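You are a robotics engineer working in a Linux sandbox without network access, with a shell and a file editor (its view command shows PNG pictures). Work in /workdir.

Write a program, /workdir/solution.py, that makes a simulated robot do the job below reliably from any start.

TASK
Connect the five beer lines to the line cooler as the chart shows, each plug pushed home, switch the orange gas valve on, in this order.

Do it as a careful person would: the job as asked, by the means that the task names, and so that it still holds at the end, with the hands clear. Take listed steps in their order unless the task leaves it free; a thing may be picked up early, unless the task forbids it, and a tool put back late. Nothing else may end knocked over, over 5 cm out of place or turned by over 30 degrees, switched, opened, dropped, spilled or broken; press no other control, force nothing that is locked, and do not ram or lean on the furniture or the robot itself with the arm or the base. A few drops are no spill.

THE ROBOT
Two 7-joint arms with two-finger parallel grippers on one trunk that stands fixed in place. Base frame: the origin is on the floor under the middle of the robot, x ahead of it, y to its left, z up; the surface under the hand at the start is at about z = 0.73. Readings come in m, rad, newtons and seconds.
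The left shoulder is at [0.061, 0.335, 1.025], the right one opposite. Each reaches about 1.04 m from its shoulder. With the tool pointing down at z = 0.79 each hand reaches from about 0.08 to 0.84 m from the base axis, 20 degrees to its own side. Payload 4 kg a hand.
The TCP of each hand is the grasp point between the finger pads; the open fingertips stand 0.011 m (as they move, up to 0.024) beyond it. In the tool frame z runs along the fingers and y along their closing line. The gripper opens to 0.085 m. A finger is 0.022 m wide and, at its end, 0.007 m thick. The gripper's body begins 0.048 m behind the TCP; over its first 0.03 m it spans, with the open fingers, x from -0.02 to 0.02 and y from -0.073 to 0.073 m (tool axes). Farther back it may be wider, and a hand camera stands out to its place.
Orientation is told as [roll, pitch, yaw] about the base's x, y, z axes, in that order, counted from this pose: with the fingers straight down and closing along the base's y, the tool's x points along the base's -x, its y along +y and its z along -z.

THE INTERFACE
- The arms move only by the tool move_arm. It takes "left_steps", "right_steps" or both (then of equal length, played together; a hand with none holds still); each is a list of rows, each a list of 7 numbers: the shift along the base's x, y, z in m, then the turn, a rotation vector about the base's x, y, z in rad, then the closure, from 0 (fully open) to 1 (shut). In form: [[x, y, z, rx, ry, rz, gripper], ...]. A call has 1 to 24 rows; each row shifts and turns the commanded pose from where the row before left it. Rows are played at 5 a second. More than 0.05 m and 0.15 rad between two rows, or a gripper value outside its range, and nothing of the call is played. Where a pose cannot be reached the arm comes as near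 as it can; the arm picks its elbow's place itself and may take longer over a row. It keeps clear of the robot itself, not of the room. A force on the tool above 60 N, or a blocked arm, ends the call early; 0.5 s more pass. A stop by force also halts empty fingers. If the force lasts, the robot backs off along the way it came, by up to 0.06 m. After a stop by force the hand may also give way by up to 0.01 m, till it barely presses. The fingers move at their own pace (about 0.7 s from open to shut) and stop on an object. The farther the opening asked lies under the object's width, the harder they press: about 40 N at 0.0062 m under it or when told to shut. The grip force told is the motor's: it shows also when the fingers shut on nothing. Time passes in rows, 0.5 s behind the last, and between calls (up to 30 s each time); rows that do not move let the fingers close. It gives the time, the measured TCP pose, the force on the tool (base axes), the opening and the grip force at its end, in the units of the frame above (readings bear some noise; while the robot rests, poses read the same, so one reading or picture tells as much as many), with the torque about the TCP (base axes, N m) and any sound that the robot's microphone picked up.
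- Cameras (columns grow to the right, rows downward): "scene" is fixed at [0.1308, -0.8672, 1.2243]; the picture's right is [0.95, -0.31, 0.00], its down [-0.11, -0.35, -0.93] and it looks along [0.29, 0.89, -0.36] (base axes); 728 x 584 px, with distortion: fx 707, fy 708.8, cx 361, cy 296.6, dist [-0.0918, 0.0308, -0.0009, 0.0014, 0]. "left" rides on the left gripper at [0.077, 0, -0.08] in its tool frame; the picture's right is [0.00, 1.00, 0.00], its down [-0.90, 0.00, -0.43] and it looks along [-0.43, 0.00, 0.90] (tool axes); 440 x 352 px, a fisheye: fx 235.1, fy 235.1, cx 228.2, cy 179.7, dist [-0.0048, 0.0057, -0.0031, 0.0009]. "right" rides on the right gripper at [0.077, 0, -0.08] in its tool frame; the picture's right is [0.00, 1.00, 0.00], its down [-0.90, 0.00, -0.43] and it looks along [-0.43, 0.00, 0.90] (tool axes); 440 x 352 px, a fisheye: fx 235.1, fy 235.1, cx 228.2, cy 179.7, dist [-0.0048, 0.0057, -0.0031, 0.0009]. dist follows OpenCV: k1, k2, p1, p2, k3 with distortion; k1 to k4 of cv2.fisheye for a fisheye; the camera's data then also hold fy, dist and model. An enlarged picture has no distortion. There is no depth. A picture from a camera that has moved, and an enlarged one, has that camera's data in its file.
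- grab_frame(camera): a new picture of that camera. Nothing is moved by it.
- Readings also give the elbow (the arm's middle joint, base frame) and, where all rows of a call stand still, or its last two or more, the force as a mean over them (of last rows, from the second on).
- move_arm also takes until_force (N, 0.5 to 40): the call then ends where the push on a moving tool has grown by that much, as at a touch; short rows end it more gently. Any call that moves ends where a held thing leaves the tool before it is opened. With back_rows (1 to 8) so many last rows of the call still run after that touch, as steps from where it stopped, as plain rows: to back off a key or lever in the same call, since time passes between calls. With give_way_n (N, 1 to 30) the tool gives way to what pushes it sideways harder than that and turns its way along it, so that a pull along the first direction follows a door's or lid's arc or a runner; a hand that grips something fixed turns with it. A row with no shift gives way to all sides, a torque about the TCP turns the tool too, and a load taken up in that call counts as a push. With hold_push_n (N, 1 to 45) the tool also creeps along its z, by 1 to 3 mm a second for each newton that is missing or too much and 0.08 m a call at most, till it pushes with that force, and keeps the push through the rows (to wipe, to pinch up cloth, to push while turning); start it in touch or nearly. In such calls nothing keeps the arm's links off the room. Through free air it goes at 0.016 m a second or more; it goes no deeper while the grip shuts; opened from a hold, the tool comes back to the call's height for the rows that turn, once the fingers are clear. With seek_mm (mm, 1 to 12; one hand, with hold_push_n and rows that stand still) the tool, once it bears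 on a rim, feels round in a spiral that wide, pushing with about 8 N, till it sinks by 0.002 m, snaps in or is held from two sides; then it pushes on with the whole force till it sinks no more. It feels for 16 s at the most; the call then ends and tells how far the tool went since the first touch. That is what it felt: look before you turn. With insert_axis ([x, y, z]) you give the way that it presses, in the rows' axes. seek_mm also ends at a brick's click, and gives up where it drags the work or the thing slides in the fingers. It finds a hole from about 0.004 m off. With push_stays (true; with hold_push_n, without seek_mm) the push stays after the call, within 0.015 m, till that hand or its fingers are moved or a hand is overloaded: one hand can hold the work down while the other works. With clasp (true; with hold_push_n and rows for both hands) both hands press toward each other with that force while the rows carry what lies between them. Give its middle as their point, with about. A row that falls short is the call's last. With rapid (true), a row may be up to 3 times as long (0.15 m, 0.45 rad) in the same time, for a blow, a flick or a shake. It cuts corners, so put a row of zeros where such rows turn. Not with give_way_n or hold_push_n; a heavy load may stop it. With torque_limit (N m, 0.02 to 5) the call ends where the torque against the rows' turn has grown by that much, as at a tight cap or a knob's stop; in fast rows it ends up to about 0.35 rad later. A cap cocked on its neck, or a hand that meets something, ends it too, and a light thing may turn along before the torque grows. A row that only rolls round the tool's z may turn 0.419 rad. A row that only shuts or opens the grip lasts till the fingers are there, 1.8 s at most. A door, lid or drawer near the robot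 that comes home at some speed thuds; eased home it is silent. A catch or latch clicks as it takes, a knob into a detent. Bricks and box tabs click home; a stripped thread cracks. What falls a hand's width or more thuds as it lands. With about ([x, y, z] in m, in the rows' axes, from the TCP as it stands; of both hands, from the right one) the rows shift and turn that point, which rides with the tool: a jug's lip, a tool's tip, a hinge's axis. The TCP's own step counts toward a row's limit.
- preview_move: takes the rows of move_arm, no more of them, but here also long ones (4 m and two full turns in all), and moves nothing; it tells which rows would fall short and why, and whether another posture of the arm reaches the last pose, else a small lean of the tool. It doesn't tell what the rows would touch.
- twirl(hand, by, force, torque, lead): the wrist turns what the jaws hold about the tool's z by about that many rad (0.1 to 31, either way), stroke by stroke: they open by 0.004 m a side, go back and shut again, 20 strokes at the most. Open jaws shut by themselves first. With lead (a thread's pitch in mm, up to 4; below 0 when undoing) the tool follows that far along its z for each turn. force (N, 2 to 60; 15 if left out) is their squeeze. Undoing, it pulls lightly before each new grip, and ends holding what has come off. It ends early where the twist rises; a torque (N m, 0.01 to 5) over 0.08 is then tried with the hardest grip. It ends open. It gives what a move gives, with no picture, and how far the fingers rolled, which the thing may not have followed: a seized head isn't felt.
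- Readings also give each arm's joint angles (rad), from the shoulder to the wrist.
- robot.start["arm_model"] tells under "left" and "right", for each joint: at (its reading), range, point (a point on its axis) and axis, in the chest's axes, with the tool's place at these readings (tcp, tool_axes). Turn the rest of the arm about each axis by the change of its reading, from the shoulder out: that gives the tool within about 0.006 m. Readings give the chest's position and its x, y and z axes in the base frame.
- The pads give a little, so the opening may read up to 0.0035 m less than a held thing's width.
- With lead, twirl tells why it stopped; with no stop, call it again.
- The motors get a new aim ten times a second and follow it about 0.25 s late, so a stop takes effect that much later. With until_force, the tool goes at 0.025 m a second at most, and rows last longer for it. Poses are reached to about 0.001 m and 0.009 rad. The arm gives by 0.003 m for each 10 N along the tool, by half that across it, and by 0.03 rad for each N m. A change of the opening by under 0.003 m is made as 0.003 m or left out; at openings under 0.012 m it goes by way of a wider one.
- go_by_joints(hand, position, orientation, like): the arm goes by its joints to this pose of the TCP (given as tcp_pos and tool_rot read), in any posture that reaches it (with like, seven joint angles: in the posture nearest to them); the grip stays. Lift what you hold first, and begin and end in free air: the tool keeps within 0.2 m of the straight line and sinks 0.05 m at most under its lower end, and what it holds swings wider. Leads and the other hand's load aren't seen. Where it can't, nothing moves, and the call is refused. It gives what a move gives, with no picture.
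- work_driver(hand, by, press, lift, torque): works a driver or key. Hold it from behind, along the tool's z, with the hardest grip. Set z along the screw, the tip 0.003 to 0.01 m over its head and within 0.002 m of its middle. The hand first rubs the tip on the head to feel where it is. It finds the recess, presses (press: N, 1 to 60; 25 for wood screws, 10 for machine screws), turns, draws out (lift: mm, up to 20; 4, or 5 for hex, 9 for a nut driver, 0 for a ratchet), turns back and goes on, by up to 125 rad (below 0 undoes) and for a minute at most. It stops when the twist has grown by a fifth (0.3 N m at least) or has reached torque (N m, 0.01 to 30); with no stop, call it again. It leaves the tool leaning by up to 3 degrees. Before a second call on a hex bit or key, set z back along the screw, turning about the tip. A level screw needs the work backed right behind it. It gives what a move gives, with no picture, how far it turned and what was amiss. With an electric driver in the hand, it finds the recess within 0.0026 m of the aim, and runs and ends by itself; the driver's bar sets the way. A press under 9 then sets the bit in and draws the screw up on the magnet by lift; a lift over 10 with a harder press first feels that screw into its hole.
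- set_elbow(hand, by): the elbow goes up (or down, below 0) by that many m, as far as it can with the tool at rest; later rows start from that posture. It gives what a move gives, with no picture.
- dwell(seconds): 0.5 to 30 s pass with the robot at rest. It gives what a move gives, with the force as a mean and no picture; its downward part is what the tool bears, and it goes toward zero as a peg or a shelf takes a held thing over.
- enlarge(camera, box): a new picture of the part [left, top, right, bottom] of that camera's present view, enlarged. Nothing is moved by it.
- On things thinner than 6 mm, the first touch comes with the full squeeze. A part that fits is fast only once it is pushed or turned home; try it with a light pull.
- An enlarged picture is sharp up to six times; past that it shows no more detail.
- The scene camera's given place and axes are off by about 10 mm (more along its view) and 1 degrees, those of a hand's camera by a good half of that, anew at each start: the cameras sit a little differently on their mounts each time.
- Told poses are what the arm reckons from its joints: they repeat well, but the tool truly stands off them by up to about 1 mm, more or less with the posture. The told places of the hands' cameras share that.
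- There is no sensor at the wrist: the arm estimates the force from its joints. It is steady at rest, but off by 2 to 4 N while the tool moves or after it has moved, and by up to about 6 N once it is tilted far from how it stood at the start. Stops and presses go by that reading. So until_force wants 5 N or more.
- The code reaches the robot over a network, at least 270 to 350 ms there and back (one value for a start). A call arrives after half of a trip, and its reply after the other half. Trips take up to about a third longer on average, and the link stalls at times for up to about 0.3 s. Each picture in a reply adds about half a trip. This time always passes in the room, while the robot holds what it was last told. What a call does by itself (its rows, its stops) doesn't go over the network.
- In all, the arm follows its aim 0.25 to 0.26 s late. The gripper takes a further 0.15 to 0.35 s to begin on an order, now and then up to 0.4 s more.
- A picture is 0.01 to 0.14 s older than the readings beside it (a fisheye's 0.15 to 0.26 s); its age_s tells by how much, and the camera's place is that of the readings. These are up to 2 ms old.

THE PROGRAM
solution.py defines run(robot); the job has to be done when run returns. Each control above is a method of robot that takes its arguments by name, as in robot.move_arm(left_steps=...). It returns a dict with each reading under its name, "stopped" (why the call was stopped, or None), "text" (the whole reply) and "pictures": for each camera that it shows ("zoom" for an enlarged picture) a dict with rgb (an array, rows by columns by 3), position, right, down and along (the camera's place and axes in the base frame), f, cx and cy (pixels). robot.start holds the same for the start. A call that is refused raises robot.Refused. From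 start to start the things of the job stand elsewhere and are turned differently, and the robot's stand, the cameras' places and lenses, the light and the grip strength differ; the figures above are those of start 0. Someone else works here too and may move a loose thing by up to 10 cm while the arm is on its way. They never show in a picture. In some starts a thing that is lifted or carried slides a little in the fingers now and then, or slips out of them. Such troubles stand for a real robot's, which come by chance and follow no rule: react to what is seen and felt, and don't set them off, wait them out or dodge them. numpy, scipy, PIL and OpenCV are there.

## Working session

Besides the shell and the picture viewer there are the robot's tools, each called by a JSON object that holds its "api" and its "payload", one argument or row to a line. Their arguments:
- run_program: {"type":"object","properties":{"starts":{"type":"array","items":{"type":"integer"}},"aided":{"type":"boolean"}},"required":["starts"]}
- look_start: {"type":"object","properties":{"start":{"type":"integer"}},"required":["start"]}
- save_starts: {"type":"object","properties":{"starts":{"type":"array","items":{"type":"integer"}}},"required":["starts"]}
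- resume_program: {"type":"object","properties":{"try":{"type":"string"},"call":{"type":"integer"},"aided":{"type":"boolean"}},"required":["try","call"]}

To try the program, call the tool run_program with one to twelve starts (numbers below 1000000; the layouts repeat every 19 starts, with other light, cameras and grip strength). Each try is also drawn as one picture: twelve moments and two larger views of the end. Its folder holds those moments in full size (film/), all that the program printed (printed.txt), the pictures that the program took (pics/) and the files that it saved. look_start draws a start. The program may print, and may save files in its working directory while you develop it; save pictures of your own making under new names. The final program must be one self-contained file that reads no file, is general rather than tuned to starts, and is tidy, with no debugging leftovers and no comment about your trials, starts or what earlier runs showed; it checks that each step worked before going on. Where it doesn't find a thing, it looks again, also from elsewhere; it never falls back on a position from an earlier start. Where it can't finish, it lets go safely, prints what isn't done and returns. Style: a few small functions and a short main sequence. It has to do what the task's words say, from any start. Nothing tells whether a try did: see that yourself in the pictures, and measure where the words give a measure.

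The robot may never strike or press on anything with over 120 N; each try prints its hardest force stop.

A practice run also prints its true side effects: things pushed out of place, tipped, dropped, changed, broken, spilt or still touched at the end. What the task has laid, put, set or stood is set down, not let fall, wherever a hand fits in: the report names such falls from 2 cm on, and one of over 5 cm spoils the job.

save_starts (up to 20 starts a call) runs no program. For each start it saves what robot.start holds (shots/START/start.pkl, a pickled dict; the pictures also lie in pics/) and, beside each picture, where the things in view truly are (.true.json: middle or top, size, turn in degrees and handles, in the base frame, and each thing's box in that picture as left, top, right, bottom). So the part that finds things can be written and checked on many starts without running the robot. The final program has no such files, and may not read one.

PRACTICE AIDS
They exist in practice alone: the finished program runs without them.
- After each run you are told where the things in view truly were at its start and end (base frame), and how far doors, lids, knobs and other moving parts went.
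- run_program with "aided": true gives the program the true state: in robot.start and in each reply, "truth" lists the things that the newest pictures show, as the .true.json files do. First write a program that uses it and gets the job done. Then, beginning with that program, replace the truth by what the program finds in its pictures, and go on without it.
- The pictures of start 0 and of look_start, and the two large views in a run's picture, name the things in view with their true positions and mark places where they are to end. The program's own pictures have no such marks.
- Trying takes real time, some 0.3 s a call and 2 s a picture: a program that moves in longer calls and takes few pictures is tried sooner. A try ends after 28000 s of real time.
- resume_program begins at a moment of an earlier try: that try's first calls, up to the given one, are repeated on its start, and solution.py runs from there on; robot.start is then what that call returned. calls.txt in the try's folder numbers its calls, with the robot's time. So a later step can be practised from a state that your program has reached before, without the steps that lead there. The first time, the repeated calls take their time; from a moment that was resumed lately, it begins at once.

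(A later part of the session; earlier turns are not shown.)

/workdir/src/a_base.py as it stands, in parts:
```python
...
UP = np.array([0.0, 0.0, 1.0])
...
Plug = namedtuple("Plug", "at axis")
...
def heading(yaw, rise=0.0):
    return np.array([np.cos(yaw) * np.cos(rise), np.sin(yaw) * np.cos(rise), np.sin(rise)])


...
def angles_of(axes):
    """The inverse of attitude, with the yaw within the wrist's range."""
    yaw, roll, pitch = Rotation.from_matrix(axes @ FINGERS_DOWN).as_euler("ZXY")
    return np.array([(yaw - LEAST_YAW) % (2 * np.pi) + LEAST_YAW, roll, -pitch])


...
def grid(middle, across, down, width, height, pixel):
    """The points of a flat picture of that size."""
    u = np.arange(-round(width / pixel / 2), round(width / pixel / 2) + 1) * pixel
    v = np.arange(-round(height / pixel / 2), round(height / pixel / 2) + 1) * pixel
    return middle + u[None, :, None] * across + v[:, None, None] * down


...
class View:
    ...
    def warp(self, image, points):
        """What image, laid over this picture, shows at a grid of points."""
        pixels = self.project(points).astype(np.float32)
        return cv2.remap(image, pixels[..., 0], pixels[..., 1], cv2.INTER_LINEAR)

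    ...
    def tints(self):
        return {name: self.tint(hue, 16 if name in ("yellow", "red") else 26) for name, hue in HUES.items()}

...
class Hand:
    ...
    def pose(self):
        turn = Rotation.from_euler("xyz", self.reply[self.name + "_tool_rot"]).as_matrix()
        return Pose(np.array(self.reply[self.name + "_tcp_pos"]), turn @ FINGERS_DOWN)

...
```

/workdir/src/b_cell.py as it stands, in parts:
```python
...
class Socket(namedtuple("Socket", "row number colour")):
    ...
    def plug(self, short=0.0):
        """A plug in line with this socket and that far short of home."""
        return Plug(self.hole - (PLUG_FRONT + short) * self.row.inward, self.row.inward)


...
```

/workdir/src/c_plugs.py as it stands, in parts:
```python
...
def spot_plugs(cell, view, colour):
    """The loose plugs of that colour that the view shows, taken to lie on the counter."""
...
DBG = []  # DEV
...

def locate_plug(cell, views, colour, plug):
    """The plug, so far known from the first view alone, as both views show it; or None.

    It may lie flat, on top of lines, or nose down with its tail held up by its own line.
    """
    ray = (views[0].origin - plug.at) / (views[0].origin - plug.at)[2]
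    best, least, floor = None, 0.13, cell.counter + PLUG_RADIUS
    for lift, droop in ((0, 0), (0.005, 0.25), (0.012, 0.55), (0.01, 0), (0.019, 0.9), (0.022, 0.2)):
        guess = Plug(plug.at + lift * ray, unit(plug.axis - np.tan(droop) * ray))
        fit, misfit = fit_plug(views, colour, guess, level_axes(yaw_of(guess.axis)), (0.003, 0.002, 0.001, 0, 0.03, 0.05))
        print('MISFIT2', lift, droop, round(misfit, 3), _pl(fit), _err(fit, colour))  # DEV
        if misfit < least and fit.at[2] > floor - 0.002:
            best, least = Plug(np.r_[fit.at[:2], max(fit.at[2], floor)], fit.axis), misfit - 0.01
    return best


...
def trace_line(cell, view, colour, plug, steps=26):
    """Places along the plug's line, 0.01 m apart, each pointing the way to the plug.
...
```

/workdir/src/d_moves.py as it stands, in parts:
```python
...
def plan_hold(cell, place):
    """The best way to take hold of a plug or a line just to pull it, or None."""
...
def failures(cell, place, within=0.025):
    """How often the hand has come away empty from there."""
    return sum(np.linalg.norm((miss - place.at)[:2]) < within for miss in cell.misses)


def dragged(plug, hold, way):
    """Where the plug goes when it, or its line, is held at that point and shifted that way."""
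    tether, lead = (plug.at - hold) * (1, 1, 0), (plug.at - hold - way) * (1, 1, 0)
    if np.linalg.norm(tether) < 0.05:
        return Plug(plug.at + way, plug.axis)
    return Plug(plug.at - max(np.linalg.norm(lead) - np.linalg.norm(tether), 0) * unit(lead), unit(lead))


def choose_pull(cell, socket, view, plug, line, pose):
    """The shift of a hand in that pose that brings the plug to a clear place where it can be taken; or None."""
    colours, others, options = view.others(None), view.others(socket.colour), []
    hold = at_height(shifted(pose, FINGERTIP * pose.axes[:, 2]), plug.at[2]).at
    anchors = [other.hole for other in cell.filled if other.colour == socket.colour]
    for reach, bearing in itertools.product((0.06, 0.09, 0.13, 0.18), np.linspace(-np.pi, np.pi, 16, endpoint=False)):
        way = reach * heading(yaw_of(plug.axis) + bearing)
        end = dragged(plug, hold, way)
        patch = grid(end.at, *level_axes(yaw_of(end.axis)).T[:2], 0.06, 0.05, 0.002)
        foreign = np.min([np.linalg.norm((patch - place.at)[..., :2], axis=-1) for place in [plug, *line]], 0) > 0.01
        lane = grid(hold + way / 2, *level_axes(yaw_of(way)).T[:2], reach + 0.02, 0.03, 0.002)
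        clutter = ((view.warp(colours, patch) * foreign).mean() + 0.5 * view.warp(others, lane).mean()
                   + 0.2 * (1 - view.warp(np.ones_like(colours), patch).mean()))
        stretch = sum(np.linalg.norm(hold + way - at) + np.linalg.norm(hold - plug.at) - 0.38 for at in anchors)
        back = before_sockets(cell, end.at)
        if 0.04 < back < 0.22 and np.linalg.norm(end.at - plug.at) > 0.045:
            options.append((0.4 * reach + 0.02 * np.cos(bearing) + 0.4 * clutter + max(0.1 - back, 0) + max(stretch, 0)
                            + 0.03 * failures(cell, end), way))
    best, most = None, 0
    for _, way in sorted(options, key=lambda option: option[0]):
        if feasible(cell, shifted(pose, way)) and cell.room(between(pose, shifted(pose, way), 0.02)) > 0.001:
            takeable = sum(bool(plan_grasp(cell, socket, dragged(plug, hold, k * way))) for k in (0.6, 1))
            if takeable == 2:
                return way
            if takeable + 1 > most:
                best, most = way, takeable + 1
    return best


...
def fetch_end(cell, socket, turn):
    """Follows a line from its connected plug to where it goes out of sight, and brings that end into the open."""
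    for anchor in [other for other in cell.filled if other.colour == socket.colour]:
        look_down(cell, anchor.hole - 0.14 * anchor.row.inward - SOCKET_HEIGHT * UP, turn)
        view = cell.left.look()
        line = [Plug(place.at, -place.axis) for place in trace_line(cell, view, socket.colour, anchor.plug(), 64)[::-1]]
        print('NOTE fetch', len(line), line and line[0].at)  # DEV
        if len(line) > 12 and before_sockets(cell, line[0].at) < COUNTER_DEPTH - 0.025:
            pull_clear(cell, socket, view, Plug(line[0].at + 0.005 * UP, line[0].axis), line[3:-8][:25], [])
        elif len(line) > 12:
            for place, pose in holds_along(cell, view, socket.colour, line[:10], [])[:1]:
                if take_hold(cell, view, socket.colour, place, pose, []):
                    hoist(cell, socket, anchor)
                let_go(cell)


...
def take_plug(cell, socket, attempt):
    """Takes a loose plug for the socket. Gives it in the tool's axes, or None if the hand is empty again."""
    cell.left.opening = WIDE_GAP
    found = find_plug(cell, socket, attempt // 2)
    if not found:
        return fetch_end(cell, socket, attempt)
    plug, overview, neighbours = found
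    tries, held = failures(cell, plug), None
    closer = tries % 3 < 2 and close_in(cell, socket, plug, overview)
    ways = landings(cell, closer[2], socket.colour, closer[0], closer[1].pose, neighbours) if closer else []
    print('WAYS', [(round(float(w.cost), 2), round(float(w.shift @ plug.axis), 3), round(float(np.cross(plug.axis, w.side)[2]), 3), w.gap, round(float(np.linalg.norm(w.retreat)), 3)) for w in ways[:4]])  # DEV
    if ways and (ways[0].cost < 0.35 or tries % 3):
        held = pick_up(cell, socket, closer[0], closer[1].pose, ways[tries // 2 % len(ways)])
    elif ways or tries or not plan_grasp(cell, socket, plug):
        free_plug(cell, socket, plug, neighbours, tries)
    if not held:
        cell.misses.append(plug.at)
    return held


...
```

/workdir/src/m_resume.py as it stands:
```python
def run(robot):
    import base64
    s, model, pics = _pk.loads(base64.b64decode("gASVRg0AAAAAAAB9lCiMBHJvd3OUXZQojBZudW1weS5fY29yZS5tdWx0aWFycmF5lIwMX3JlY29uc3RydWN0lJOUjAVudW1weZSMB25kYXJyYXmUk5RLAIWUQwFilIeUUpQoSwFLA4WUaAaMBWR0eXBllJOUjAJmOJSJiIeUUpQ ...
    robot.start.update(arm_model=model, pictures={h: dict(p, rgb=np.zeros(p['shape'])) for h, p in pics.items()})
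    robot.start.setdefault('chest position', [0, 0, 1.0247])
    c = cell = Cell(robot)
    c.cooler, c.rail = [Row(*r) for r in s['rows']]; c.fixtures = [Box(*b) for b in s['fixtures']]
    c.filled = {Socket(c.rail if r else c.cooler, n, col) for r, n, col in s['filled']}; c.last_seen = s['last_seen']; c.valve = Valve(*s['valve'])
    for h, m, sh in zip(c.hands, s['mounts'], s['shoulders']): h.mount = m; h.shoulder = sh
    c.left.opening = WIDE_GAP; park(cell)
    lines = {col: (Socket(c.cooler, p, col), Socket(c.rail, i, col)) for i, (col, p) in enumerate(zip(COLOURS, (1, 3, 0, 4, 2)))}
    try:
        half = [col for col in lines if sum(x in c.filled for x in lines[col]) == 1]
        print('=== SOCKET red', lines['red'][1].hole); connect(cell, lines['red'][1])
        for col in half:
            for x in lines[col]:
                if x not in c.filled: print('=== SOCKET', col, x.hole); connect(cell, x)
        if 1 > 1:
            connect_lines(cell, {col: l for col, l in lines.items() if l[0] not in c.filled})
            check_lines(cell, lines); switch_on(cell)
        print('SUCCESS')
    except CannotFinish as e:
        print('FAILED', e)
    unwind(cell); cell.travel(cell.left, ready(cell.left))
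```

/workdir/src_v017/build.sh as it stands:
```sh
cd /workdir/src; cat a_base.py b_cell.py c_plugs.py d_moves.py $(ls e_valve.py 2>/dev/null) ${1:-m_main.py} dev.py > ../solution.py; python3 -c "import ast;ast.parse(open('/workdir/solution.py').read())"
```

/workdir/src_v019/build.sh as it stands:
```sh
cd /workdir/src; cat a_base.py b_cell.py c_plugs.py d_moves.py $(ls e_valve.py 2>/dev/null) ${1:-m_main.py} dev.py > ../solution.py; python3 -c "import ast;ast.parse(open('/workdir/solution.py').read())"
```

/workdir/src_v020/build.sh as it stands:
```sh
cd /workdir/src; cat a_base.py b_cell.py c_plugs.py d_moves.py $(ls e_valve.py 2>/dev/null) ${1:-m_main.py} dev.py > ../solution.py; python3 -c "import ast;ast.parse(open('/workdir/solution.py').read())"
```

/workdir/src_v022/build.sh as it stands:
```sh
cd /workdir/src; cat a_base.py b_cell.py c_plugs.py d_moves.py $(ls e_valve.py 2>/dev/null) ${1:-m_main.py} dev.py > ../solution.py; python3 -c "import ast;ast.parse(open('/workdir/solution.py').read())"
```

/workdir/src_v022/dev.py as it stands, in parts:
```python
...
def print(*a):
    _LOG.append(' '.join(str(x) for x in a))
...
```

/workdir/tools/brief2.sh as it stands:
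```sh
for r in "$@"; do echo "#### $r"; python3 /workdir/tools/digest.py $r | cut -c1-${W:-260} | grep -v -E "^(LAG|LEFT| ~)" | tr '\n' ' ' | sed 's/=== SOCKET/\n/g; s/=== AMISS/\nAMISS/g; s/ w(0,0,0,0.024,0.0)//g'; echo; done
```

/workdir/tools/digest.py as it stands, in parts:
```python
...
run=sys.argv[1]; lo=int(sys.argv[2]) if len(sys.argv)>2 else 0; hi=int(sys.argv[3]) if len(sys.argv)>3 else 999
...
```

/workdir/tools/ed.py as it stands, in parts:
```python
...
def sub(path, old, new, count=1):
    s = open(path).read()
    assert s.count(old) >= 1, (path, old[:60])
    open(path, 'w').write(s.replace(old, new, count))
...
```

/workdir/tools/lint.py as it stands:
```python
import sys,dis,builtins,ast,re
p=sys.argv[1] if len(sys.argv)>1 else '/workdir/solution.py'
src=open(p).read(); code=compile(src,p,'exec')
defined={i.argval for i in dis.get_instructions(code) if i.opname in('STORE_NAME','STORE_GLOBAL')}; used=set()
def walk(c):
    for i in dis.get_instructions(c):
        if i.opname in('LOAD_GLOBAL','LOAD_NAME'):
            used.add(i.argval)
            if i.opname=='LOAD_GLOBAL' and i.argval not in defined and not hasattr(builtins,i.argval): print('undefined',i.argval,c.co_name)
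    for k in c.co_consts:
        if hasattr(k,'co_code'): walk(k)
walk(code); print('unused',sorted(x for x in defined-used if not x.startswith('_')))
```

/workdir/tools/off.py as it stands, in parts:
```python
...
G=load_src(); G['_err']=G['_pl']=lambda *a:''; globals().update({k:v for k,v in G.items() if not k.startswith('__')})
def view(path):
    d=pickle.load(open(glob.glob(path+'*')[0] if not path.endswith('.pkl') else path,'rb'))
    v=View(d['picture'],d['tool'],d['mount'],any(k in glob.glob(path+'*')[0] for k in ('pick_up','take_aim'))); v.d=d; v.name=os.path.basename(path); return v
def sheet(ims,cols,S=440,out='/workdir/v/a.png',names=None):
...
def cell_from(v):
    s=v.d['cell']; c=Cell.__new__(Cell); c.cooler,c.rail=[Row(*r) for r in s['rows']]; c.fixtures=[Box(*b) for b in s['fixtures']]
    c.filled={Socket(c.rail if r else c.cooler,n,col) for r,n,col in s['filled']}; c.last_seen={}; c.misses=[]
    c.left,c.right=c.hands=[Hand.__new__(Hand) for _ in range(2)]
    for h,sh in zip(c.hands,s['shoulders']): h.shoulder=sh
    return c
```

View /workdir/v/a.png

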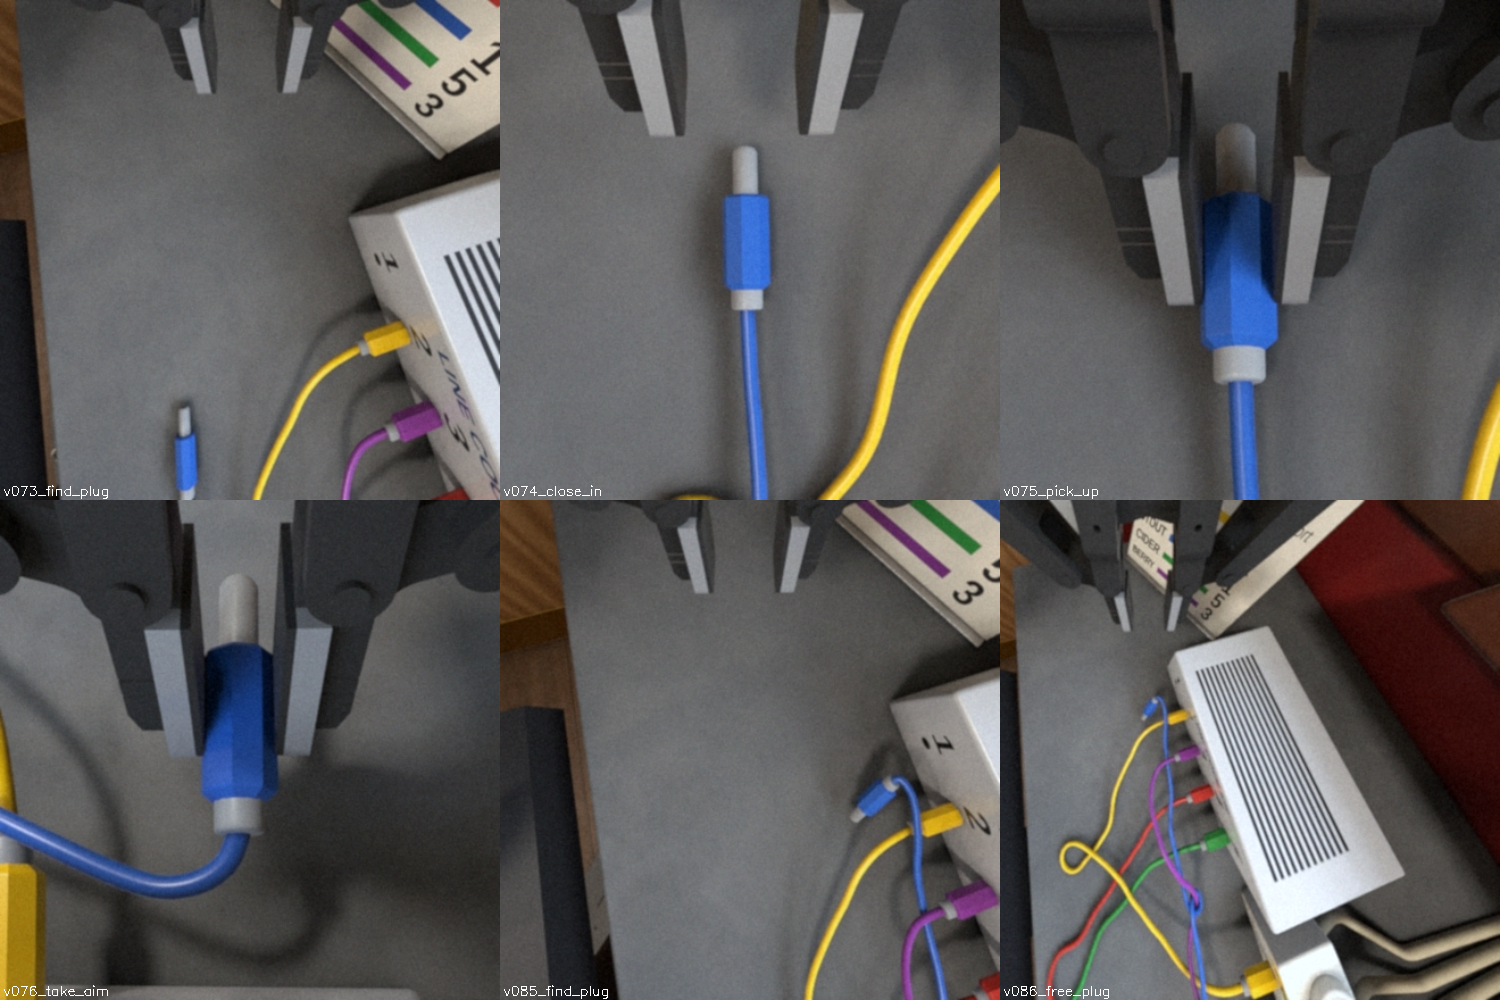

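```bash
cd /workdir; sed -n '/PIC v104/,/PIC v111/p' runs/024_start43/log.txt | cut -c1-200; cat > /tmp/a1.py <<'EOF'
import sys; sys.path.insert(0,'/workdir/tools')
from off import *
d='/workdir/runs/024_start43/'
vs=[view(d+f'v{n:03d}') for n in (104,105,106)]
c=cell_from(vs[0]); s=Socket(c.cooler,0,'blue')
print([t for t in vs[1].d['truth'] if t['name']=='blue plug'])
p=spot_plugs(c,vs[0],'blue')[0]; print(p)
for q in (p,Plug(p.at,-p.axis)):
    l=trace_line(c,vs[1],'blue',q); print(len(l),[np.round(x.at[:2],3) for x in l[::3]])
    print([ (np.round(x.at[:2],3), (h:=plan_hold(c,x)) and np.round(angles_of(h.pose.axes),2)) for x in [q,*l[1::2]]])
print(locate_plug(c,[vs[0],vs[2]],'blue',p))
print(locate_plug(c,[vs[1],vs[2]],'blue',p))
sheet([v.rgb[::-1,::-1] for v in vs],3,500)
EOF
python3 /tmp/a1.py
```

```text
  PIC v104_find_plug call 394
  find_plug -> [0.4512 0.2969 0.7369] yaw -174 rise 0.0 err [  4.3  -7.6 -22.1] tilt 45
WAYS []
   m395 1012.0 unwind l n2 [0.299  0.4332 1.0001] [ 2.39 -0.   -0.15] e [-0.8  0.6  0.1] F [ 1.3  1.  -1.2] 0.0241 sw -0.11   
   m396 1015.8 rearrange l n0 [0.384  0.1661 1.0245] [ 0.  0. -0.] e [-0.1 -0.3 -0.5] F [ 1.8 -0.2 -0.6] 0.0241 sw 0.74 [-0.5  0.6 -1.5  1.7  0.6  1.4  2.1]  
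   m398 1022.7 look_down l n25 [0.4029 0.3448 0.9473] [ 2.4  -0.   -0.15] e [-0.8 -0.8  1. ] F [ 0.5  0.8 -0.7] 0.0241 sw 0.25   
  PIC v105_free_plug call 399
   m400 1026.8 take_hold l n10 [0.436  0.2994 0.8295] [ 2.99 -0.   -0.2 ] e [0.2 0.2 0.7] F [ 0.5  2.  -1.5] 0.0241 sw 0.16   
  PIC v106_take_hold call 401
HOLD [0.4512 0.2969 0.7369] [ 1. 10.  0.]
   m402 1029.4 let_go l n3 [0.4361 0.2994 0.8296] [ 3.  -0.  -0.2] e [0.1 0.  0.1] F [ 1.8  2.4 -0.9] 0.0401 sw 0.16   
   m403 1031.1 let_go l n4 [0.4261 0.3011 0.8782] [ 3.  -0.  -0.2] e [ 0.   0.3 -0.3] F [ 0.3  0.8 -0.7] 0.0401 sw 0.19   
   m404 1036.4 look_down l n19 [0.4682 0.3574 0.9384] [ 1.29  0.   -0.15] e [-0.3 -1.4 -0.4] F [ 1.8  1.4 -1.2] 0.0241 sw 0.67   
  PIC v107_find_plug call 405
  PIC v108_find_plug call 406
   m407 1041.3 look_down l n6 [0.4536 0.4013 0.9388] [ 1.3   0.   -0.15] e [-0.3 -0.1 -0. ] F [ 1.8  1.3 -0.7] 0.0241 sw 0.67   
  PIC v109_find_plug call 408
  PIC v110_find_plug call 409
   m410 1046.3 look_down l n7 [0.364  0.4514 0.9387] [ 1.3  -0.   -0.15] e [ 0.  -0.  -0.1] F [ 2.   0.8 -0.7] 0.0241 sw 0.64   
  PIC v111_find_plug call 411
[{'name': 'blue plug', 'centre': [0.442, 0.304, 0.759], 'size': [0.015, 0.015, 0.052], 'yaw': -4.0, 'tilt': 45, 'foot_top_z': [0.734, 0.784]}, {'name': 'blue plug', 'centre': [0.467, -0.099, 0.77], 'size': [0.015, 0.015, 0.052], 'yaw': -92.0, 'tilt': 90, 'foot_top_z': [0.76, 0.78]}]
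Plug(at=array([0.4512, 0.2969, 0.7369]), axis=array([-0.9944, -0.1055,  0.    ]))
0 []
[(array([0.451, 0.297]), array([ 3. ,  0. , -0.2]))]
0 []
[(array([0.451, 0.297]), array([0.11, 0.  , 0.2 ]))]
MISFIT2 0 0 0.173  
MISFIT2 0.005 0.25 0.133  
MISFIT2 0.012 0.55 0.168  
MISFIT2 0.01 0 0.114  
MISFIT2 0.019 0.9 0.108  
MISFIT2 0.022 0.2 0.131  
Plug(at=array([0.4458, 0.3019, 0.7511]), axis=array([-0.9982, -0.059 , -0.006 ]))
MISFIT2 0 0 0.202  
MISFIT2 0.005 0.25 0.222  
MISFIT2 0.012 0.55 0.241  
MISFIT2 0.01 0 0.198  
MISFIT2 0.019 0.9 0.256  
MISFIT2 0.022 0.2 0.196  
None
```

View /workdir/v/a.png

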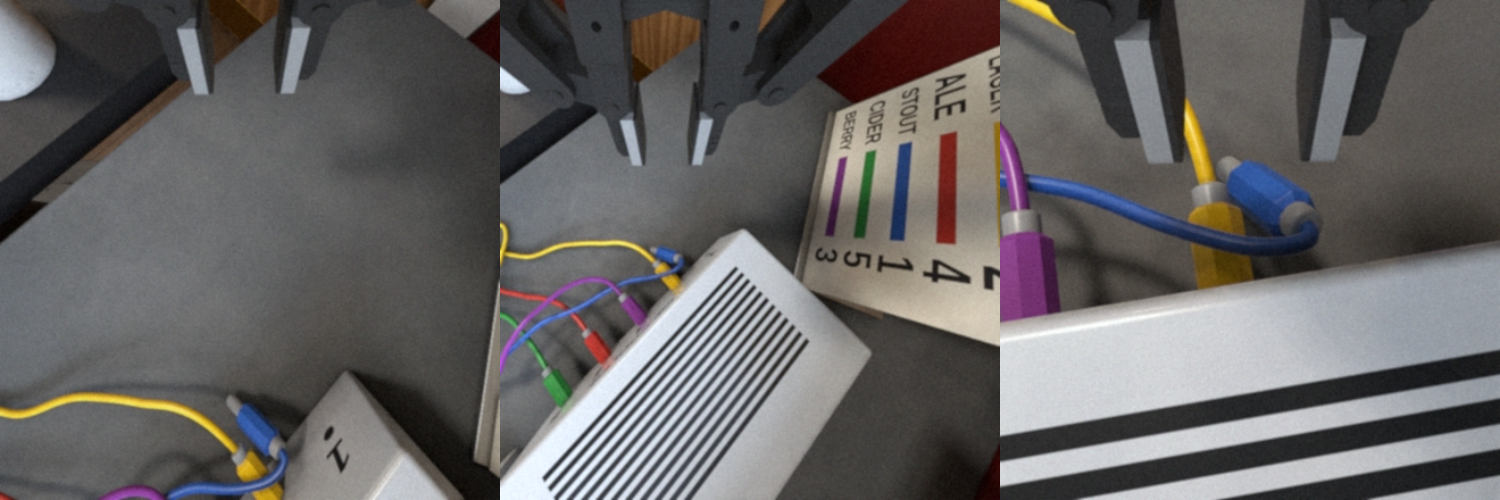

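```bash
cd /workdir; cat > tools/odd.py <<'EOF'
"""odd.py RUN...: only the sockets that took more than one plain attempt."""
import sys,subprocess,re
for r in sys.argv[1:]:
    t=subprocess.run(['python3','/workdir/tools/digest.py',r],capture_output=True,text=True).stdout
    print('####',r)
    for blk in re.split(r'^(?====)',t,flags=re.M):
        L=[l for l in blk.split('\n') if l.strip() and not l.startswith(('LAG','LEFT','SUCCESS')) and l.strip()!='~']
        if not L: continue
        s=' |'.join(l[:200] for l in L[:9]).replace('=== SOCKET ','').replace(' w(0,0,0,0.024,0.0)','')
        s=re.sub(r'( (blu|yel|pur|red|gre)[+-][01]\.\d(\[0\.1[0-4]?\d\])?)+','',s); s=re.sub(r'HOLD \[.*?\] \[.*?\]','HOLD',s); s=re.sub(r'PULL\[.*?\]','PULL',s); s=re.sub(r' w\((0\.[0-2]\d?|0),.*?\)','',s); s=re.sub(r'/c\d+','',s).replace(' ~','')
        plain=len(L)==2 and not re.search(r'ERR|RIM|LOST|False|carry|HEARD|REACH|looks',s)
        easy=len(L)==3 and re.search(r'CI-None HOLD( gap\d)? PULL \|',s) and not re.search(r'ERR|RIM|LOST|False|carry|HEARD|REACH|looks',s)
        if not plain and not easy: print(' ',s[:620], f'(+{len(L)-9})' if len(L)>9 else '')
EOF
python3 tools/odd.py 024_start{40,49,39,42,44,46,48,47,51,54,50}
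```

```text
#### 024_start40
  green -0.16 | v33 0.379,0.112 y167 CI-None HOLD PULL | v36 0.325,0.044 y111 ERR[2, 1, -5] t104 ci z+3 r4.2 STOP(seize) SEIZE-F | v38 0.330,0.051 y116 ERR[1, 0, -5] t105 ci r6.3 gap4 LAY PULL | v41 0.347,0.032 y104 ci h[0, 0, 2] h[2, 0, 0] push-17. True 
  blue -0.10 | v45 0.441,0.372 y108 CI-None HOLD PULL STOP(pull) | v48 0.372,0.351 y126 ci h h push-20.4 True 
  yellow 0.289 | v56 0.245,0.410 y77 CI-None HOLD PULL STOP(pull) | v59 0.263,0.400 y72 REACH(look_down) HOLD PULL STOP(pull) | v62 0.344,0.357 y55 ci h h push-16.6 True 
  purple 0.239 | v73 0.313,0.278 y73 ci h h RIM [-12. -0.2 0.1] push-21.1 True 
  purple -0.22 | v77 0.340,0.300 y88 ci h LOST(carry) | v80 0.352,0.307 y87 ci h h push-15. True[0.158] 
#### 024_start49
  red 0.010 | v25 0.309,-0.040 y-25 ci h hERR[-4, 0, 1] RIM [-12.5 -0.3 -0. ] push-22.9 True 
  green -0.10 | v33 0.445,0.078 y45 ci gap4 LAY PULL | v36 0.453,0.080 y-5 ci h h RIM [-12.3 -0.6 -0.1] push-26.8 True 
  blue 0.390 | v47 0.405,0.456 y78 ci gap0 SEIZE-F | v49 0.424,0.406 y81 ci h h push-23.5 True 
  purple 0.290 | v53 0.314,0.337 y114 ci h LOST(carry) | v56 0.314,0.340 y112 ci h h push-24.1 True 
  purple -0.16 | v60 0.435,0.331 y77 ci w(0.34,-0.036,0.03,0.019,0.06) STOP(seize) SEIZE-F | v62 0.450,0.349 y73 ERR[0, 1, -5] t89 ci z+4 w(0.68,0,0.03,0.019,0.043) h h push-15.7 True 
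#### 024_start39
  green 0.089 | v29 0.403,-0.009 y88 CI-None | v33 0.404,-0.009 y87 ci w(0.55,0.036,0,0.024,0.0) STOP(seize) SEIZE-F | v36 0.402,-0.009 y89 HOLD gap4 PULL | v39 0.312,-0.086 y112 ci h h push-20. True 
  green -0.20 | v43 0.445,-0.033 y2 ci STOP(seize) h h RIM [-12.4 -0.2 0. ] push-23.5 True 
#### 024_start42
  red 0.139 | v21 0.240,-0.070 y94 ci h h[0, 0, 2] RIM [-14.1 -0.3 0.5] push-23.8 True 
  red -0.09 | v27(3 looks) 0.367,0.080 y78 ci h h push-22.8 True 
  green -0.21 | v35 0.420,-0.116 y-46 ci h[5, 0, -2]ERR[3, -4, 0]-None LAY PULL | v39 0.367,-0.139 y-62 ci h h push-12.5 True 
  blue -0.15 | v59 0.480,0.363 y91 CI-None HOLD PULL STOP(pull) | v62 0.388,0.329 y108 ci h h push-14. True 
  blue 0.289 | v66 0.347,0.284 y102 ci h h[-2, 0, 0] RIM [-13.4 0.2 -0.6] push-16. True 
#### 024_start44
  purple 0.240 | v48 0.398,0.326 y67 ci h[2, 0, -2]ERR[1, 3, -1] h push-15.6 True 
  blue -0.09 | v56 0.453,0.422 y96 CI-None HOLD STOP(seize) SEIZE-F | v59 0.437,0.422 y85 HOLD STOP(seize) SEIZE-F | v62 0.459,0.420 y87 CI-None HOLD PULL | v65 0.373,0.390 y106 ci h STOP(carry) h push-15.6 True 
#### 024_start46
  red 0.240 | v21 0.242,-0.020 y96 ci h h[-11, 0, 4]ERR[-9, 0, 2]-None LAY PULL STOP(lay_down) | v26 0.367,0.015 y24 ci h h push-22.5 True 
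  yellow 0.340 | v42 0.296,0.333 y98 ci w(0.39,0.036,0,0.019,0.0) HOLD STOP(seize) STOP(seize) PULL | v46 0.291,0.377 y97 ci STOP(seize) h h push-21.6 True 
  yellow 0.070 | v50 0.348,0.392 y73 ci w(0.49,-0.012,0,0.024,0.055) HOLD PULL | v54 0.324,0.451 y85 ci h h push-18.6 True 
  purple -0.16 | v58 0.403,0.455 y70 ci STOP(seize) SEIZE-F | v60 0.369,0.467 y77 ci h h push-19. True 
  purple 0.290 | v72(9 looks) 0.323,0.155 y71 ci STOP(seize) h h push-17. True 
  blue -0.04 | v76 0.471,0.490 y77 CI-None | v78 0.471,0.490 y77 CI-None HOLD gap4 PULL | v82 0.377,0.511 y93 ci h h push-13.2 True 
  blue 0.390 | v88(3 looks) 0.352,0.271 y86 ci h h push-16.9 True 
#### 024_start48
  green -0.20 | v33 0.495,-0.053 y-4 ci h h RIM [-12.9 0.1 -0.4] push-24. True 
  yellow 0.240 | v37 0.297,0.385 y124 ci r3.6 h h[-2, 0, -3]ERR[-3, 1, 0] push-26.6 True 
  purple 0.190 | v45 0.408,0.204 y104 ci r-10.7 gap16 h[-1, -1, 2]ERR[3, -1, 1] h[3, -1, 1]ERR[2, -3, -1] push-39.3 False 
  purple -0.26 | v65 NOTFOUND |NOTE fetch 59 [0.5497 0.1616 0.7319] | HOLD gap4 PULL STOP(pull) | v68 0.445,0.194 y158 ERR[-9, 4, -1] t90 CI-None HOLD PULL | v71 0.307,0.273 y53 ci h h[1, 0, -2] push-15.1 True 
#### 024_start47
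  red -0.09 | v27(3 looks) 0.385,0.036 y30 ci h h RIM [-14.6 0.3 -0.5] push-24.7 True 
  green -0.21 | v35 0.460,0.039 y65 CI-None HOLD gap4 PULL | v38 0.446,0.009 y12 ci h h RIM [-12.1 -0. -0.2] push-21.4 True 
  purple -0.27 | v58 0.399,0.377 y117 CI-None | v60 0.399,0.377 y117 CI-None HOLD STOP(seize) gap4 PULL | v64 0.375,0.324 y119 ci h[8, 1, 0]ERR[-6, 7, -1]-None LAY PULL | v68 0.322,0.301 y137 ci STOP(seize) h[-2, 1, 0] h push-23.6 True 
  purple 0.190 | v72 0.343,0.147 y26 ERR[-1, -1, -4] t105 ci r8.8 h h RIM [-15.9 0.4 0.4] push-19.9 True blu-0. 
#### 024_start51
  yellow 0.290 | v37 0.292,0.315 y88 ci h h RIM [-13.3 -0.3 -0.1] push-21.4 True 
  yellow 0.020 | v41 0.338,0.330 y65 ci r-3.1 STOP(seize) gap7 LAY PULL STOP(pull) STOP(lay_down) LAY | v44 0.345,0.299 y101 ci gap9 LAY PULL | v47 0.463,0.293 y49 ci z+3 r4.9 ERR[-2, 1, 3] w(0.77,-0.024,0,0.019,0.06) HOLD gap4 PULL | v51 0.424,0.232 y29 ci h h push-19.6 True 
#### 024_start54
  red -0.03 | v25 0.449,0.015 y-42 ci hERR[0, 3, 1] h push-14.8 True 
  green -0.15 | v36 0.545,-0.004 y11 CI-None HOLD gap4 PULL | v39 0.478,0.008 y-31 ci h h[-4, 0, 1]ERR[-5, 1, 1]-None LAY PULL STOP(lay_down) | v44 0.425,-0.165 y-71 ci h h push-18.4 True 
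  blue -0.09 | v48 0.507,0.363 y75 ci w(0.41,-0.036,0,0.024,0.06) HOLD PULL | v52 0.530,0.316 y65 ci h h push-23.3 True 
  blue 0.340 | v56 0.456,0.331 y57 ci r-4.6 h[-4, 1, -1]ERR[1, 4, -3] h push-16. True 
#### 024_start50
  red 0.010 | v25 0.298,-0.035 y-75 ci hERR[0, 3, 2] h push-13.2 True 
  green -0.10 | v33 0.510,0.105 y18 CI-None | v35 0.511,0.106 y18 CI-None HOLD gap4 PULL | v39 0.427,0.100 y13 ci h h push-18. True 
  yellow 0.070 | v47 0.410,0.337 y87 ci STOP(seize) h[15, -1, 3]ERR[3, -3, 2]-None LAY PULL | v51 0.390,0.296 y49 ci w(0.39,0.036,0.03,0.024,0.007) HOLD gap4 PULL | v55 0.363,0.146 y1 ci w(0.38,0.036,-0.03,0.024,0.007) HOLD gap4 PULL STOP(pull) | v59 0.473,0.044 y-4 ci r-3.1 h h push-15.9 True 
  blue 0.390 | v77(3 looks) 0.336,0.290 y82 ci h[1, 1, 3]-None LAY PULL | v81 0.375,0.244 y72 ci h h push-20.4 True 
```

```bash
cd /workdir; python3 tools/digest.py 024_start48 44 90 | cut -c1-700; sed -n '/PIC v048/,/PIC v050/p' runs/024_start48/log.txt | cut -c1-170; grep -h "^PUSHED" runs/0[12]*/log.txt | grep -c True;  grep "^PUSHED" runs/0[12]*/log.txt | grep False | grep -v 022_start2 | cut -c6-100
```

```text
 v41/c151 0.361,0.386 y104 ci w(0.01,0,0,0.024,0.035) h h push-20.1 True
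=== SOCKET purple 0.190
 v45/c174 0.408,0.204 y104 ci r-10.7 w(0.1,-0.024,0,0.024,0.051) gap16 h[-1, -1, 2]ERR[3, -1, 1] h[3, -1, 1]ERR[2, -3, -1] push-39.3 False ~ pur-0.4
=== SOCKET purple -0.26
 v65/c226 NOTFOUND
NOTE fetch 59 [0.5497 0.1616 0.7319]
 HOLD [0.35 0.07 0.73] [-1. 1. 0.] gap4 PULL[-0.12 0.03 0. ] STOP(pull)
 v68/c239 0.445,0.194 y158 ERR[-9, 4, -1] t90 CI-None HOLD [0.44 0.19 0.73] [0. 0. 0.] PULL[-0.13 -0.00 0. ]
 v71/c251 0.307,0.273 y53 ci w(0.02,0,0,0.019,0.0) h h[1, 0, -2] push-15.1 True
=== SOCKET blue -0.14
 v75/c274 0.523,0.406 y112 CI-None HOLD [0.54 0.36 0.73] [0. 0. 0.] gap4 PULL[-0.12 -0.04 0. ]
 v78/c286 0.376,0.341 y142 ci z+3 r-9.8 w(0,0,0,0.024,0.0) h h push-11.1 True
=== SOCKET blue 0.290
LEFT 1.5858704190345128
LAG 1.5998840160729468 [0.1, 0.07, 0.4]
LAG 0.004132985496058339 [-0.24, 0.36, -0.24]
LEFT 0.004362475001415511
SUCCESS
  PIC v048_take_aim call 184
SLID [ 2.9 -1.3  1. ] err [ 2.3 -2.6 -1.4] tilt 85 misfit [0.066, 0.066, 0.07]
  measure_held -> [-0.0065 -0.0013  0.0194] lean 0.416 d [-3.1 -1.3  0. ] 0.067 err [ 2.3 -2.6 -1.4] tilt 85
HOLE [-0.   0.3  0.7] 0
   m185 436.9 enter l n1 [0.4774 0.1919 0.7852] [ 0.   -0.    0.42] e [-0.8  0.2 -0.1] F [-2.4  0.9 -0.5] 0.015 sw 0.1   
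   m186 438.9 enter l n6 [0.4867 0.1917 0.7845] [-0.   -0.    0.41] e [-1.5 -0.  -0.8] F [-5.7  2.1 -0.1] 0.015 sw 0.08   
   m187 439.9 push_home l n1 [0.4896 0.191  0.7844] [-0.01 -0.    0.41] e [-2.6 -1.9 -1.1] F [-5.5 -0.1 -0.9] 0.015 sw 0.08   
   m188 441.0 push_home l n1 [0.492  0.1911 0.7848] [-0.01 -0.    0.41] e [-4.2 -1.9 -0.5] F [-9.2 -1.5  0.3] 0.015 sw 0.07   
   m189 442.0 push_home l n1 [0.4951 0.1913 0.7845] [-0.01 -0.    0.41] e [-5.1 -1.1 -1.2] F [-12.1   0.1   2. ] 0.015 sw 0.05   
   m190 443.0 push_home l n1 [0.4958 0.191  0.7848] [-0.01 -0.    0.4 ] e [-8.4 -1.6 -2.1] F [-16.   -0.1   0.6] 0.015 sw 0.03   
   m191 444.0 push_home l n1 [0.4966 0.1908 0.7848] [-0.01 -0.    0.4 ] e [-11.6  -1.9  -2.7] F [-22.2   0.3   0.3] 0.015 sw 0.02   
   m192 445.1 push_home l n1 [0.4975 0.191  0.7851] [-0.01 -0.    0.39] e [-14.7  -2.1  -2.8] F [-28.2   0.5   4.6] 0.015 sw 0.01   
   m193 446.1 push_home l n1 [0.4977 0.1911 0.7853] [-0.01 -0.    0.39] e [-18.5  -2.4  -5.1] F [-32.6  -0.9   0.2] 0.015 sw -0.03   
   m194 447.1 push_home l n1 [0.4984 0.1912 0.785 ] [-0.02 -0.    0.38] e [-21.8  -2.   -5.8] F [-37.9   2.2   1.8] 0.015 sw -0.06   
   m195 448.3 push_home l n1 [0.5001 0.1911 0.7847] [-0.02 -0.01  0.38] e [-24.1  -3.4  -7.2] F [-41.9   0.6   1.9] 0.015 sw -0.09   
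PUSHED [-39.3   0.9   2.4] [-35.3   2.5   2.3] False
   m196 449.6 push_home l n2 [0.5008 0.1913 0.7849] [-0.02 -0.01  0.38] e [0.7 0.2 0.2] F [-3.6  1.2 -3.4] 0.015 sw -0.03   heard: snap
   m197 451.4 let_go l n3 [0.5007 0.1897 0.7851] [-0.02 -0.01  0.38] e [ 0.6 -1.4  0.4] F [-3.5  1.6 -2.3] 0.0405 sw -0.03   
   m198 453.3 let_go l n4 [0.482  0.1921 0.8317] [-0.02 -0.01  0.38] e [0.5 0.4 0.6] F [-0.6  1.4 -0.9] 0.0405 sw 0.12   
   m199 455.3 unwind l n5 [0.4818 0.1916 1.    ] [-0.02 -0.01  0.38] e [-0.2 -0.5  0. ] F [-0.7  2.4  0.3] 0.0405 sw 0.19   
   m200 458.2 rearrange l n0 [0.3804 0.1757 1.0248] [-0.  0.  0.] e [0.  0.3 0.1] F [-0.3  0.8 -0.5] 0.0405 sw 0.72 [-0.5  0.5 -1.5  1.7  0.6  1.4  2.1]  
   m201 460.9 sight_socket l n9 [0.4806 0.1897 0.8755] [-0.   -0.    0.15] e [-0.7 -0.4 -0.1] F [-0.7  0.7 -1. ] 0.0405 sw 0.75   
  PIC v049_sight_socket call 202
HOME purple [-0.4  0.2 -0. ] [0.063]
=== SOCKET purple [ 0.5265 -0.2698  0.7694]
   m203 465.8 look_down l n16 [0.5154 0.2537 0.9396] [ 1.3   0.   -0.15] e [1.1 0.1 0.8] F [-1.   0.  -1.9] 0.0245 sw 0.64   
  PIC v050_find_plug call 204
524
014_start3/log.txt:PUSHED [-27.1  -0.9   2.8] [-21.8   2.2   2.4] False
019_start6/log.txt:PUSHED [-24.7  -0.2  -3.5] [-24.3  -0.4  -2.8] False
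022_start5/log.txt:PUSHED [-1.4  1.8  0.3] [-31.8   2.    1.9] False
022_start5/log.txt:PUSHED [-33.8   1.7   1.6] [-27.2  -0.6  -1.9] False
022_start5/log.txt:PUSHED [-32.6  -1.4   0.6] [-33.7   1.9   3.1] False
023_start2/log.txt:PUSHED [-38.1  -2.3   2.2] [-37.4  -1.3   0.9] False
023_start2/log.txt:PUSHED [-36.9  -2.2   2.1] [-36.   -0.1   2.3] False
024_start43/log.txt:PUSHED [-5.8  2.5  3.3] [-25.4   2.    3.9] False
024_start48/log.txt:PUSHED [-39.3   0.9   2.4] [-35.3   2.5   2.3] False
```

```bash
cd /workdir/src; python3 - <<'EOF'
import sys; sys.path.insert(0,'/workdir/tools')
from ed import *
sub('c_plugs.py','''def locate_plug(cell, views, colour, plug):''','''def right_way_round(view, colour, plug):
    """The plug, reversed if the view shows its line at the other end."""
    ahead, behind = (view.warp(view.tints[colour], grid(plug.at + along * plug.axis, np.cross(UP, plug.axis), plug.axis,
                                                        0.006, 0.006, 0.001)).max(1).mean() for along in (0.026, -0.026))
    DBG.append((ahead, behind))  # DEV
    return Plug(plug.at, -plug.axis) if ahead > behind + 0.4 else plug


def locate_plug(cell, views, colour, plug):''')
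EOF
cat > /tmp/a2.py <<'EOF'
import sys,re; sys.path.insert(0,'/workdir/tools')
from off import *
bad=[];allv=[]
for run in sorted(glob.glob('/workdir/runs/02*_*')+glob.glob('/workdir/runs/019_*')):
    last=None
    for l in open(run+'/log.txt'):
        if m:=re.match(r'=== \w+ (\w+)',l): col=m[1]
        if m:=re.match(r'  PIC (v\d+_close_in)',l): last=m[1]
        if (m:=re.match(r'  close_in -> \[(.*?)\] yaw (\S+) rise (\S+) ?(?:err \[(.*?)\])?',l)):
            p=Plug(np.array([float(x) for x in m[1].split()]),heading(np.radians(float(m[2])),np.radians(float(m[3]))))
            v=view(f'{run}/{last}'); right_way_round(v,col,p); a,b=G['DBG'][-1]
            e=np.array([float(x) for x in (m[4] or '0 0 0').split()])
            allv.append(b-a)
            if b-a<0.6 or np.linalg.norm(e)>7: print(run[14:],last,col,round(float(a),2),round(float(b),2),e); bad.append((v,p))
print(len(allv))
sheet([v.rgb[::-1,::-1] for v,p in bad[:15]],5,300,names=[v.name for v,p in bad[:15]])
EOF
python3 /tmp/a2.py
```

```text
019_start13 v045_close_in yellow 1.0 1.0 [-1.  -0.4 -0.3]
019_start17 v034_close_in green 0.77 1.0 [-0.7  0.5  0.3]
019_start8 v037_close_in green 0.25 0.13 [-0.7 -0.   0.2]
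020_start0 v030_close_in green 0.0 0.31 [-0.4 -0.6  0.3]
020_start14 v046_close_in purple 0.23 0.27 [-0.5 -0.6 -1.2]
020_start16 v049_close_in blue 0.78 1.0 [-0.7 -0.3 -0.2]
022_start11 v061_close_in blue 0.88 1.0 [-0.5  0.4 -0.4]
022_start17 v034_close_in green 1.0 1.0 [-0.1  0.5  0.8]
022_start18 v061_close_in purple 1.0 1.0 [-1.2  0.3 -0.4]
022_start5 v106_close_in purple 0.81 1.0 [-0.4  0.8  0.7]
022_start5 v110_close_in blue 0.95 0.0 [-0.4 -8.4 -1.2]
022_start5 v145_close_in blue 0.0 0.47 [-0.4  0.4 -5. ]
022_start7 v047_close_in yellow 1.0 1.0 [ 0.9  1.2 -0.4]
022_start9 v074_close_in purple 0.21 0.28 [-3.8  1.1  2. ]
024_start39 v070_close_in blue 0.61 1.0 [-1.6  0.6  0.4]
024_start40 v039_close_in green 0.28 0.36 [ 0.6  0.6 -2.3]
024_start42 v036_close_in green 0.84 1.0 [-0.7  0.3  0.2]
024_start43 v060_close_in purple 0.71 1.0 [ 0.1  0.8 -1.1]
024_start43 v074_close_in blue 1.0 0.0 [-1.5 -9.3 -0.8]
024_start44 v053_close_in purple 0.49 1.0 [-0.5  0.1 -1.1]
024_start48 v030_close_in green 0.14 0.57 [-0.4  0.  -0.1]
024_start48 v046_close_in purple 0.67 1.0 [-0.3  0.7 -0.3]
024_start48 v079_close_in blue 0.51 1.0 [-0.9  0.3  0.3]
024_start51 v048_close_in yellow 1.0 1.0 [-1.8  0.6  3. ]
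024_start54 v053_close_in blue 0.43 1.0 [-1.3  1.1 -0.5]
396
```

```bash
cd /workdir/src; python3 - <<'EOF'
import sys; sys.path.insert(0,'/workdir/tools')
from ed import *
sub('c_plugs.py','''    DBG.append((ahead, behind))  # DEV
''','')
sub('c_plugs.py','''fit.axis), misfit - 0.01
    return best
''','''fit.axis), misfit - 0.01
    return best and right_way_round(views[-1], colour, best)
''')
sub('d_moves.py','''    if not found:
        return fetch_end(cell, socket, attempt)
''','''    if not found or (failures(cell, found[0]) > 3 and attempt % 2 and anchors(cell, socket)):
        return fetch_end(cell, socket, attempt)
''')
sub('d_moves.py','''def dragged(plug, hold, way):''','''def anchors(cell, socket):
    """The other socket of the line, if that is connected."""
    return [other for other in cell.filled if other.colour == socket.colour]


def dragged(plug, hold, way):''')
sub('d_moves.py','''    anchors = [other.hole for other in cell.filled if other.colour == socket.colour]
''','')
sub('d_moves.py','''        stretch = sum(np.linalg.norm(hold + way - at) + np.linalg.norm(hold - plug.at) - 0.38 for at in anchors)
''','''        stretch = sum(np.linalg.norm(hold + way - anchor.hole) + np.linalg.norm(hold - plug.at) - 0.38
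                      for anchor in anchors(cell, socket))
''')
sub('d_moves.py','''    for anchor in [other for other in cell.filled if other.colour == socket.colour]:
''','''    for anchor in anchors(cell, socket):
''')
EOF
cd ..; python3 tools/resume.py 024_start43 104 1; python3 tools/lint.py
```

```text
['  PIC v104_find_plug call 394\n']
unused ['read_chart', 'survey']
```

{"api": "resume_program", "payload": {
  "try": "024_start43",
  "call": 394,
  "aided": true
}}

```text
start 43: the program ran to its end; ended at 1279 s after 110 calls; force stops 0; side effects: none; picture: runs/025_start43/film.png
truly, at the start (base frame, m): yellow line middle [0.36, 0.253, 0.738]; yellow plug middle [0.243, 0.356, 0.738], turned 60.0 degrees; yellow plug middle [0.264, 0.374, 0.739], turned 7.0 degrees; red line middle [0.248, -0.137, 0.733]; red plug middle [0.271, 0.019, 0.737], turned -9.0 degrees; red plug middle [0.306, 0.01, 0.737], turned 161.0 degrees; blue line middle [0.381, 0.29, 0.734]; blue plug middle [0.396, 0.435, 0.737], turned 158.0 degrees; blue plug middle [0.431, 0.448, 0.737], turned 167.0 degrees; green line middle [0.425, -0.125, 0.733]; green plug middle [0.412, 0.027, 0.737], turned -175.0 degrees; green plug middle [0.448, 0.033, 0.737], turned 12.0 degrees; purple line middle [0.327, 0.239, 0.734]; purple plug middle [0.324, 0.401, 0.737], turned 172.0 degrees; purple plug middle [0.347, 0.388, 0.738], turned -44.0 degrees; orange gas valve middle [0.372, -0.311, 0.784], turned to 0.0 degrees (shut 0.0, open 90.0)
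truly, at the end (base frame, m): yellow line middle [0.344, 0.153, 0.749]; yellow plug middle [0.467, 0.29, 0.77], turned -91.0 degrees; yellow plug middle [0.467, 0.02, 0.77], turned 91.0 degrees; red line middle [0.325, 0.053, 0.746]; red plug middle [0.467, 0.19, 0.77], turned -65.0 degrees; red plug middle [0.467, -0.04, 0.77], turned 75.0 degrees; blue line middle [0.425, 0.122, 0.77]; blue plug middle [0.467, 0.34, 0.77], turned -91.0 degrees; blue plug middle [0.467, -0.099, 0.77], turned -91.0 degrees; green line middle [0.335, 0.003, 0.748]; green plug middle [0.467, 0.14, 0.77], turned 81.0 degrees; green plug middle [0.467, -0.16, 0.77], turned 83.0 degrees; purple line middle [0.414, 0.025, 0.774]; purple plug middle [0.467, -0.219, 0.77], turned -91.0 degrees; purple plug middle [0.467, 0.24, 0.77], turned -95.0 degrees; orange gas valve middle [0.372, -0.311, 0.784], turned to 0.0 degrees (shut 0.0, open 90.0)
truly, parts that move: orange gas valve turns from 0 (shut) to 90 (open) degrees: 0 at the start, 0 to 0 on the way, 0 at the end
SUCCESS
takes 6 rims 0 heard []
```

```bash
cd /workdir; python3 tools/digest.py 025_start43 | cut -c1-260; cd src; sh build.sh; python3 ../tools/lint.py; grep -n "anchors\|right_way_round" *.py | grep -v m_resume | cut -c1-160
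```

```text
=== SOCKET blue 0.339
 v5/c11(5 looks) 0.451,0.297 y-174 ERR[4, -7, -22] t45 CI-None HOLD [0.45 0.29 0.73] [-1. 11. 0.]
 v12/c27(5 looks) 0.451,0.297 y-174 ERR[4, -8, -22] t45 HOLD [0.45 0.29 0.73] [-1. 12. 0.]
 v19/c43(5 looks) 0.451,0.297 y-175 ERR[4, -7, -22] t45 CI-None HOLD [0.45 0.29 0.73] [-1. 11. 0.] ~
 v26/c60(5 looks) 0.451,0.297 y-175 ERR[4, -7, -22] t45
NOTE fetch 46 [0.4568 0.3166 0.7319]
 HOLD [0.41 0.08 0.73] [-12. 2. 0.] gap5 PULL[-0.13 -0.12 0. ] STOP(pull)
 v29/c73 0.390,0.281 y-161 CI-None HOLD [0.39 0.28 0.73] [0. 0. 0.] PULL[-0.05 -0.01 0. ]
 v32/c86 0.327,0.278 y-140 ci flip-0.35 w(0.12,0.024,0,0.024,0.0) h h push-19.8 True
SUCCESS
 ~
unused []
c_plugs.py:91:def right_way_round(view, colour, plug):
c_plugs.py:111:    return best and right_way_round(views[-1], colour, best)
d_moves.py:195:def anchors(cell, socket):
d_moves.py:221:                      for anchor in anchors(cell, socket))
d_moves.py:318:    for anchor in anchors(cell, socket):
d_moves.py:409:    if not found or (failures(cell, found[0]) > 3 and attempt % 2 and anchors(cell, socket)):
```

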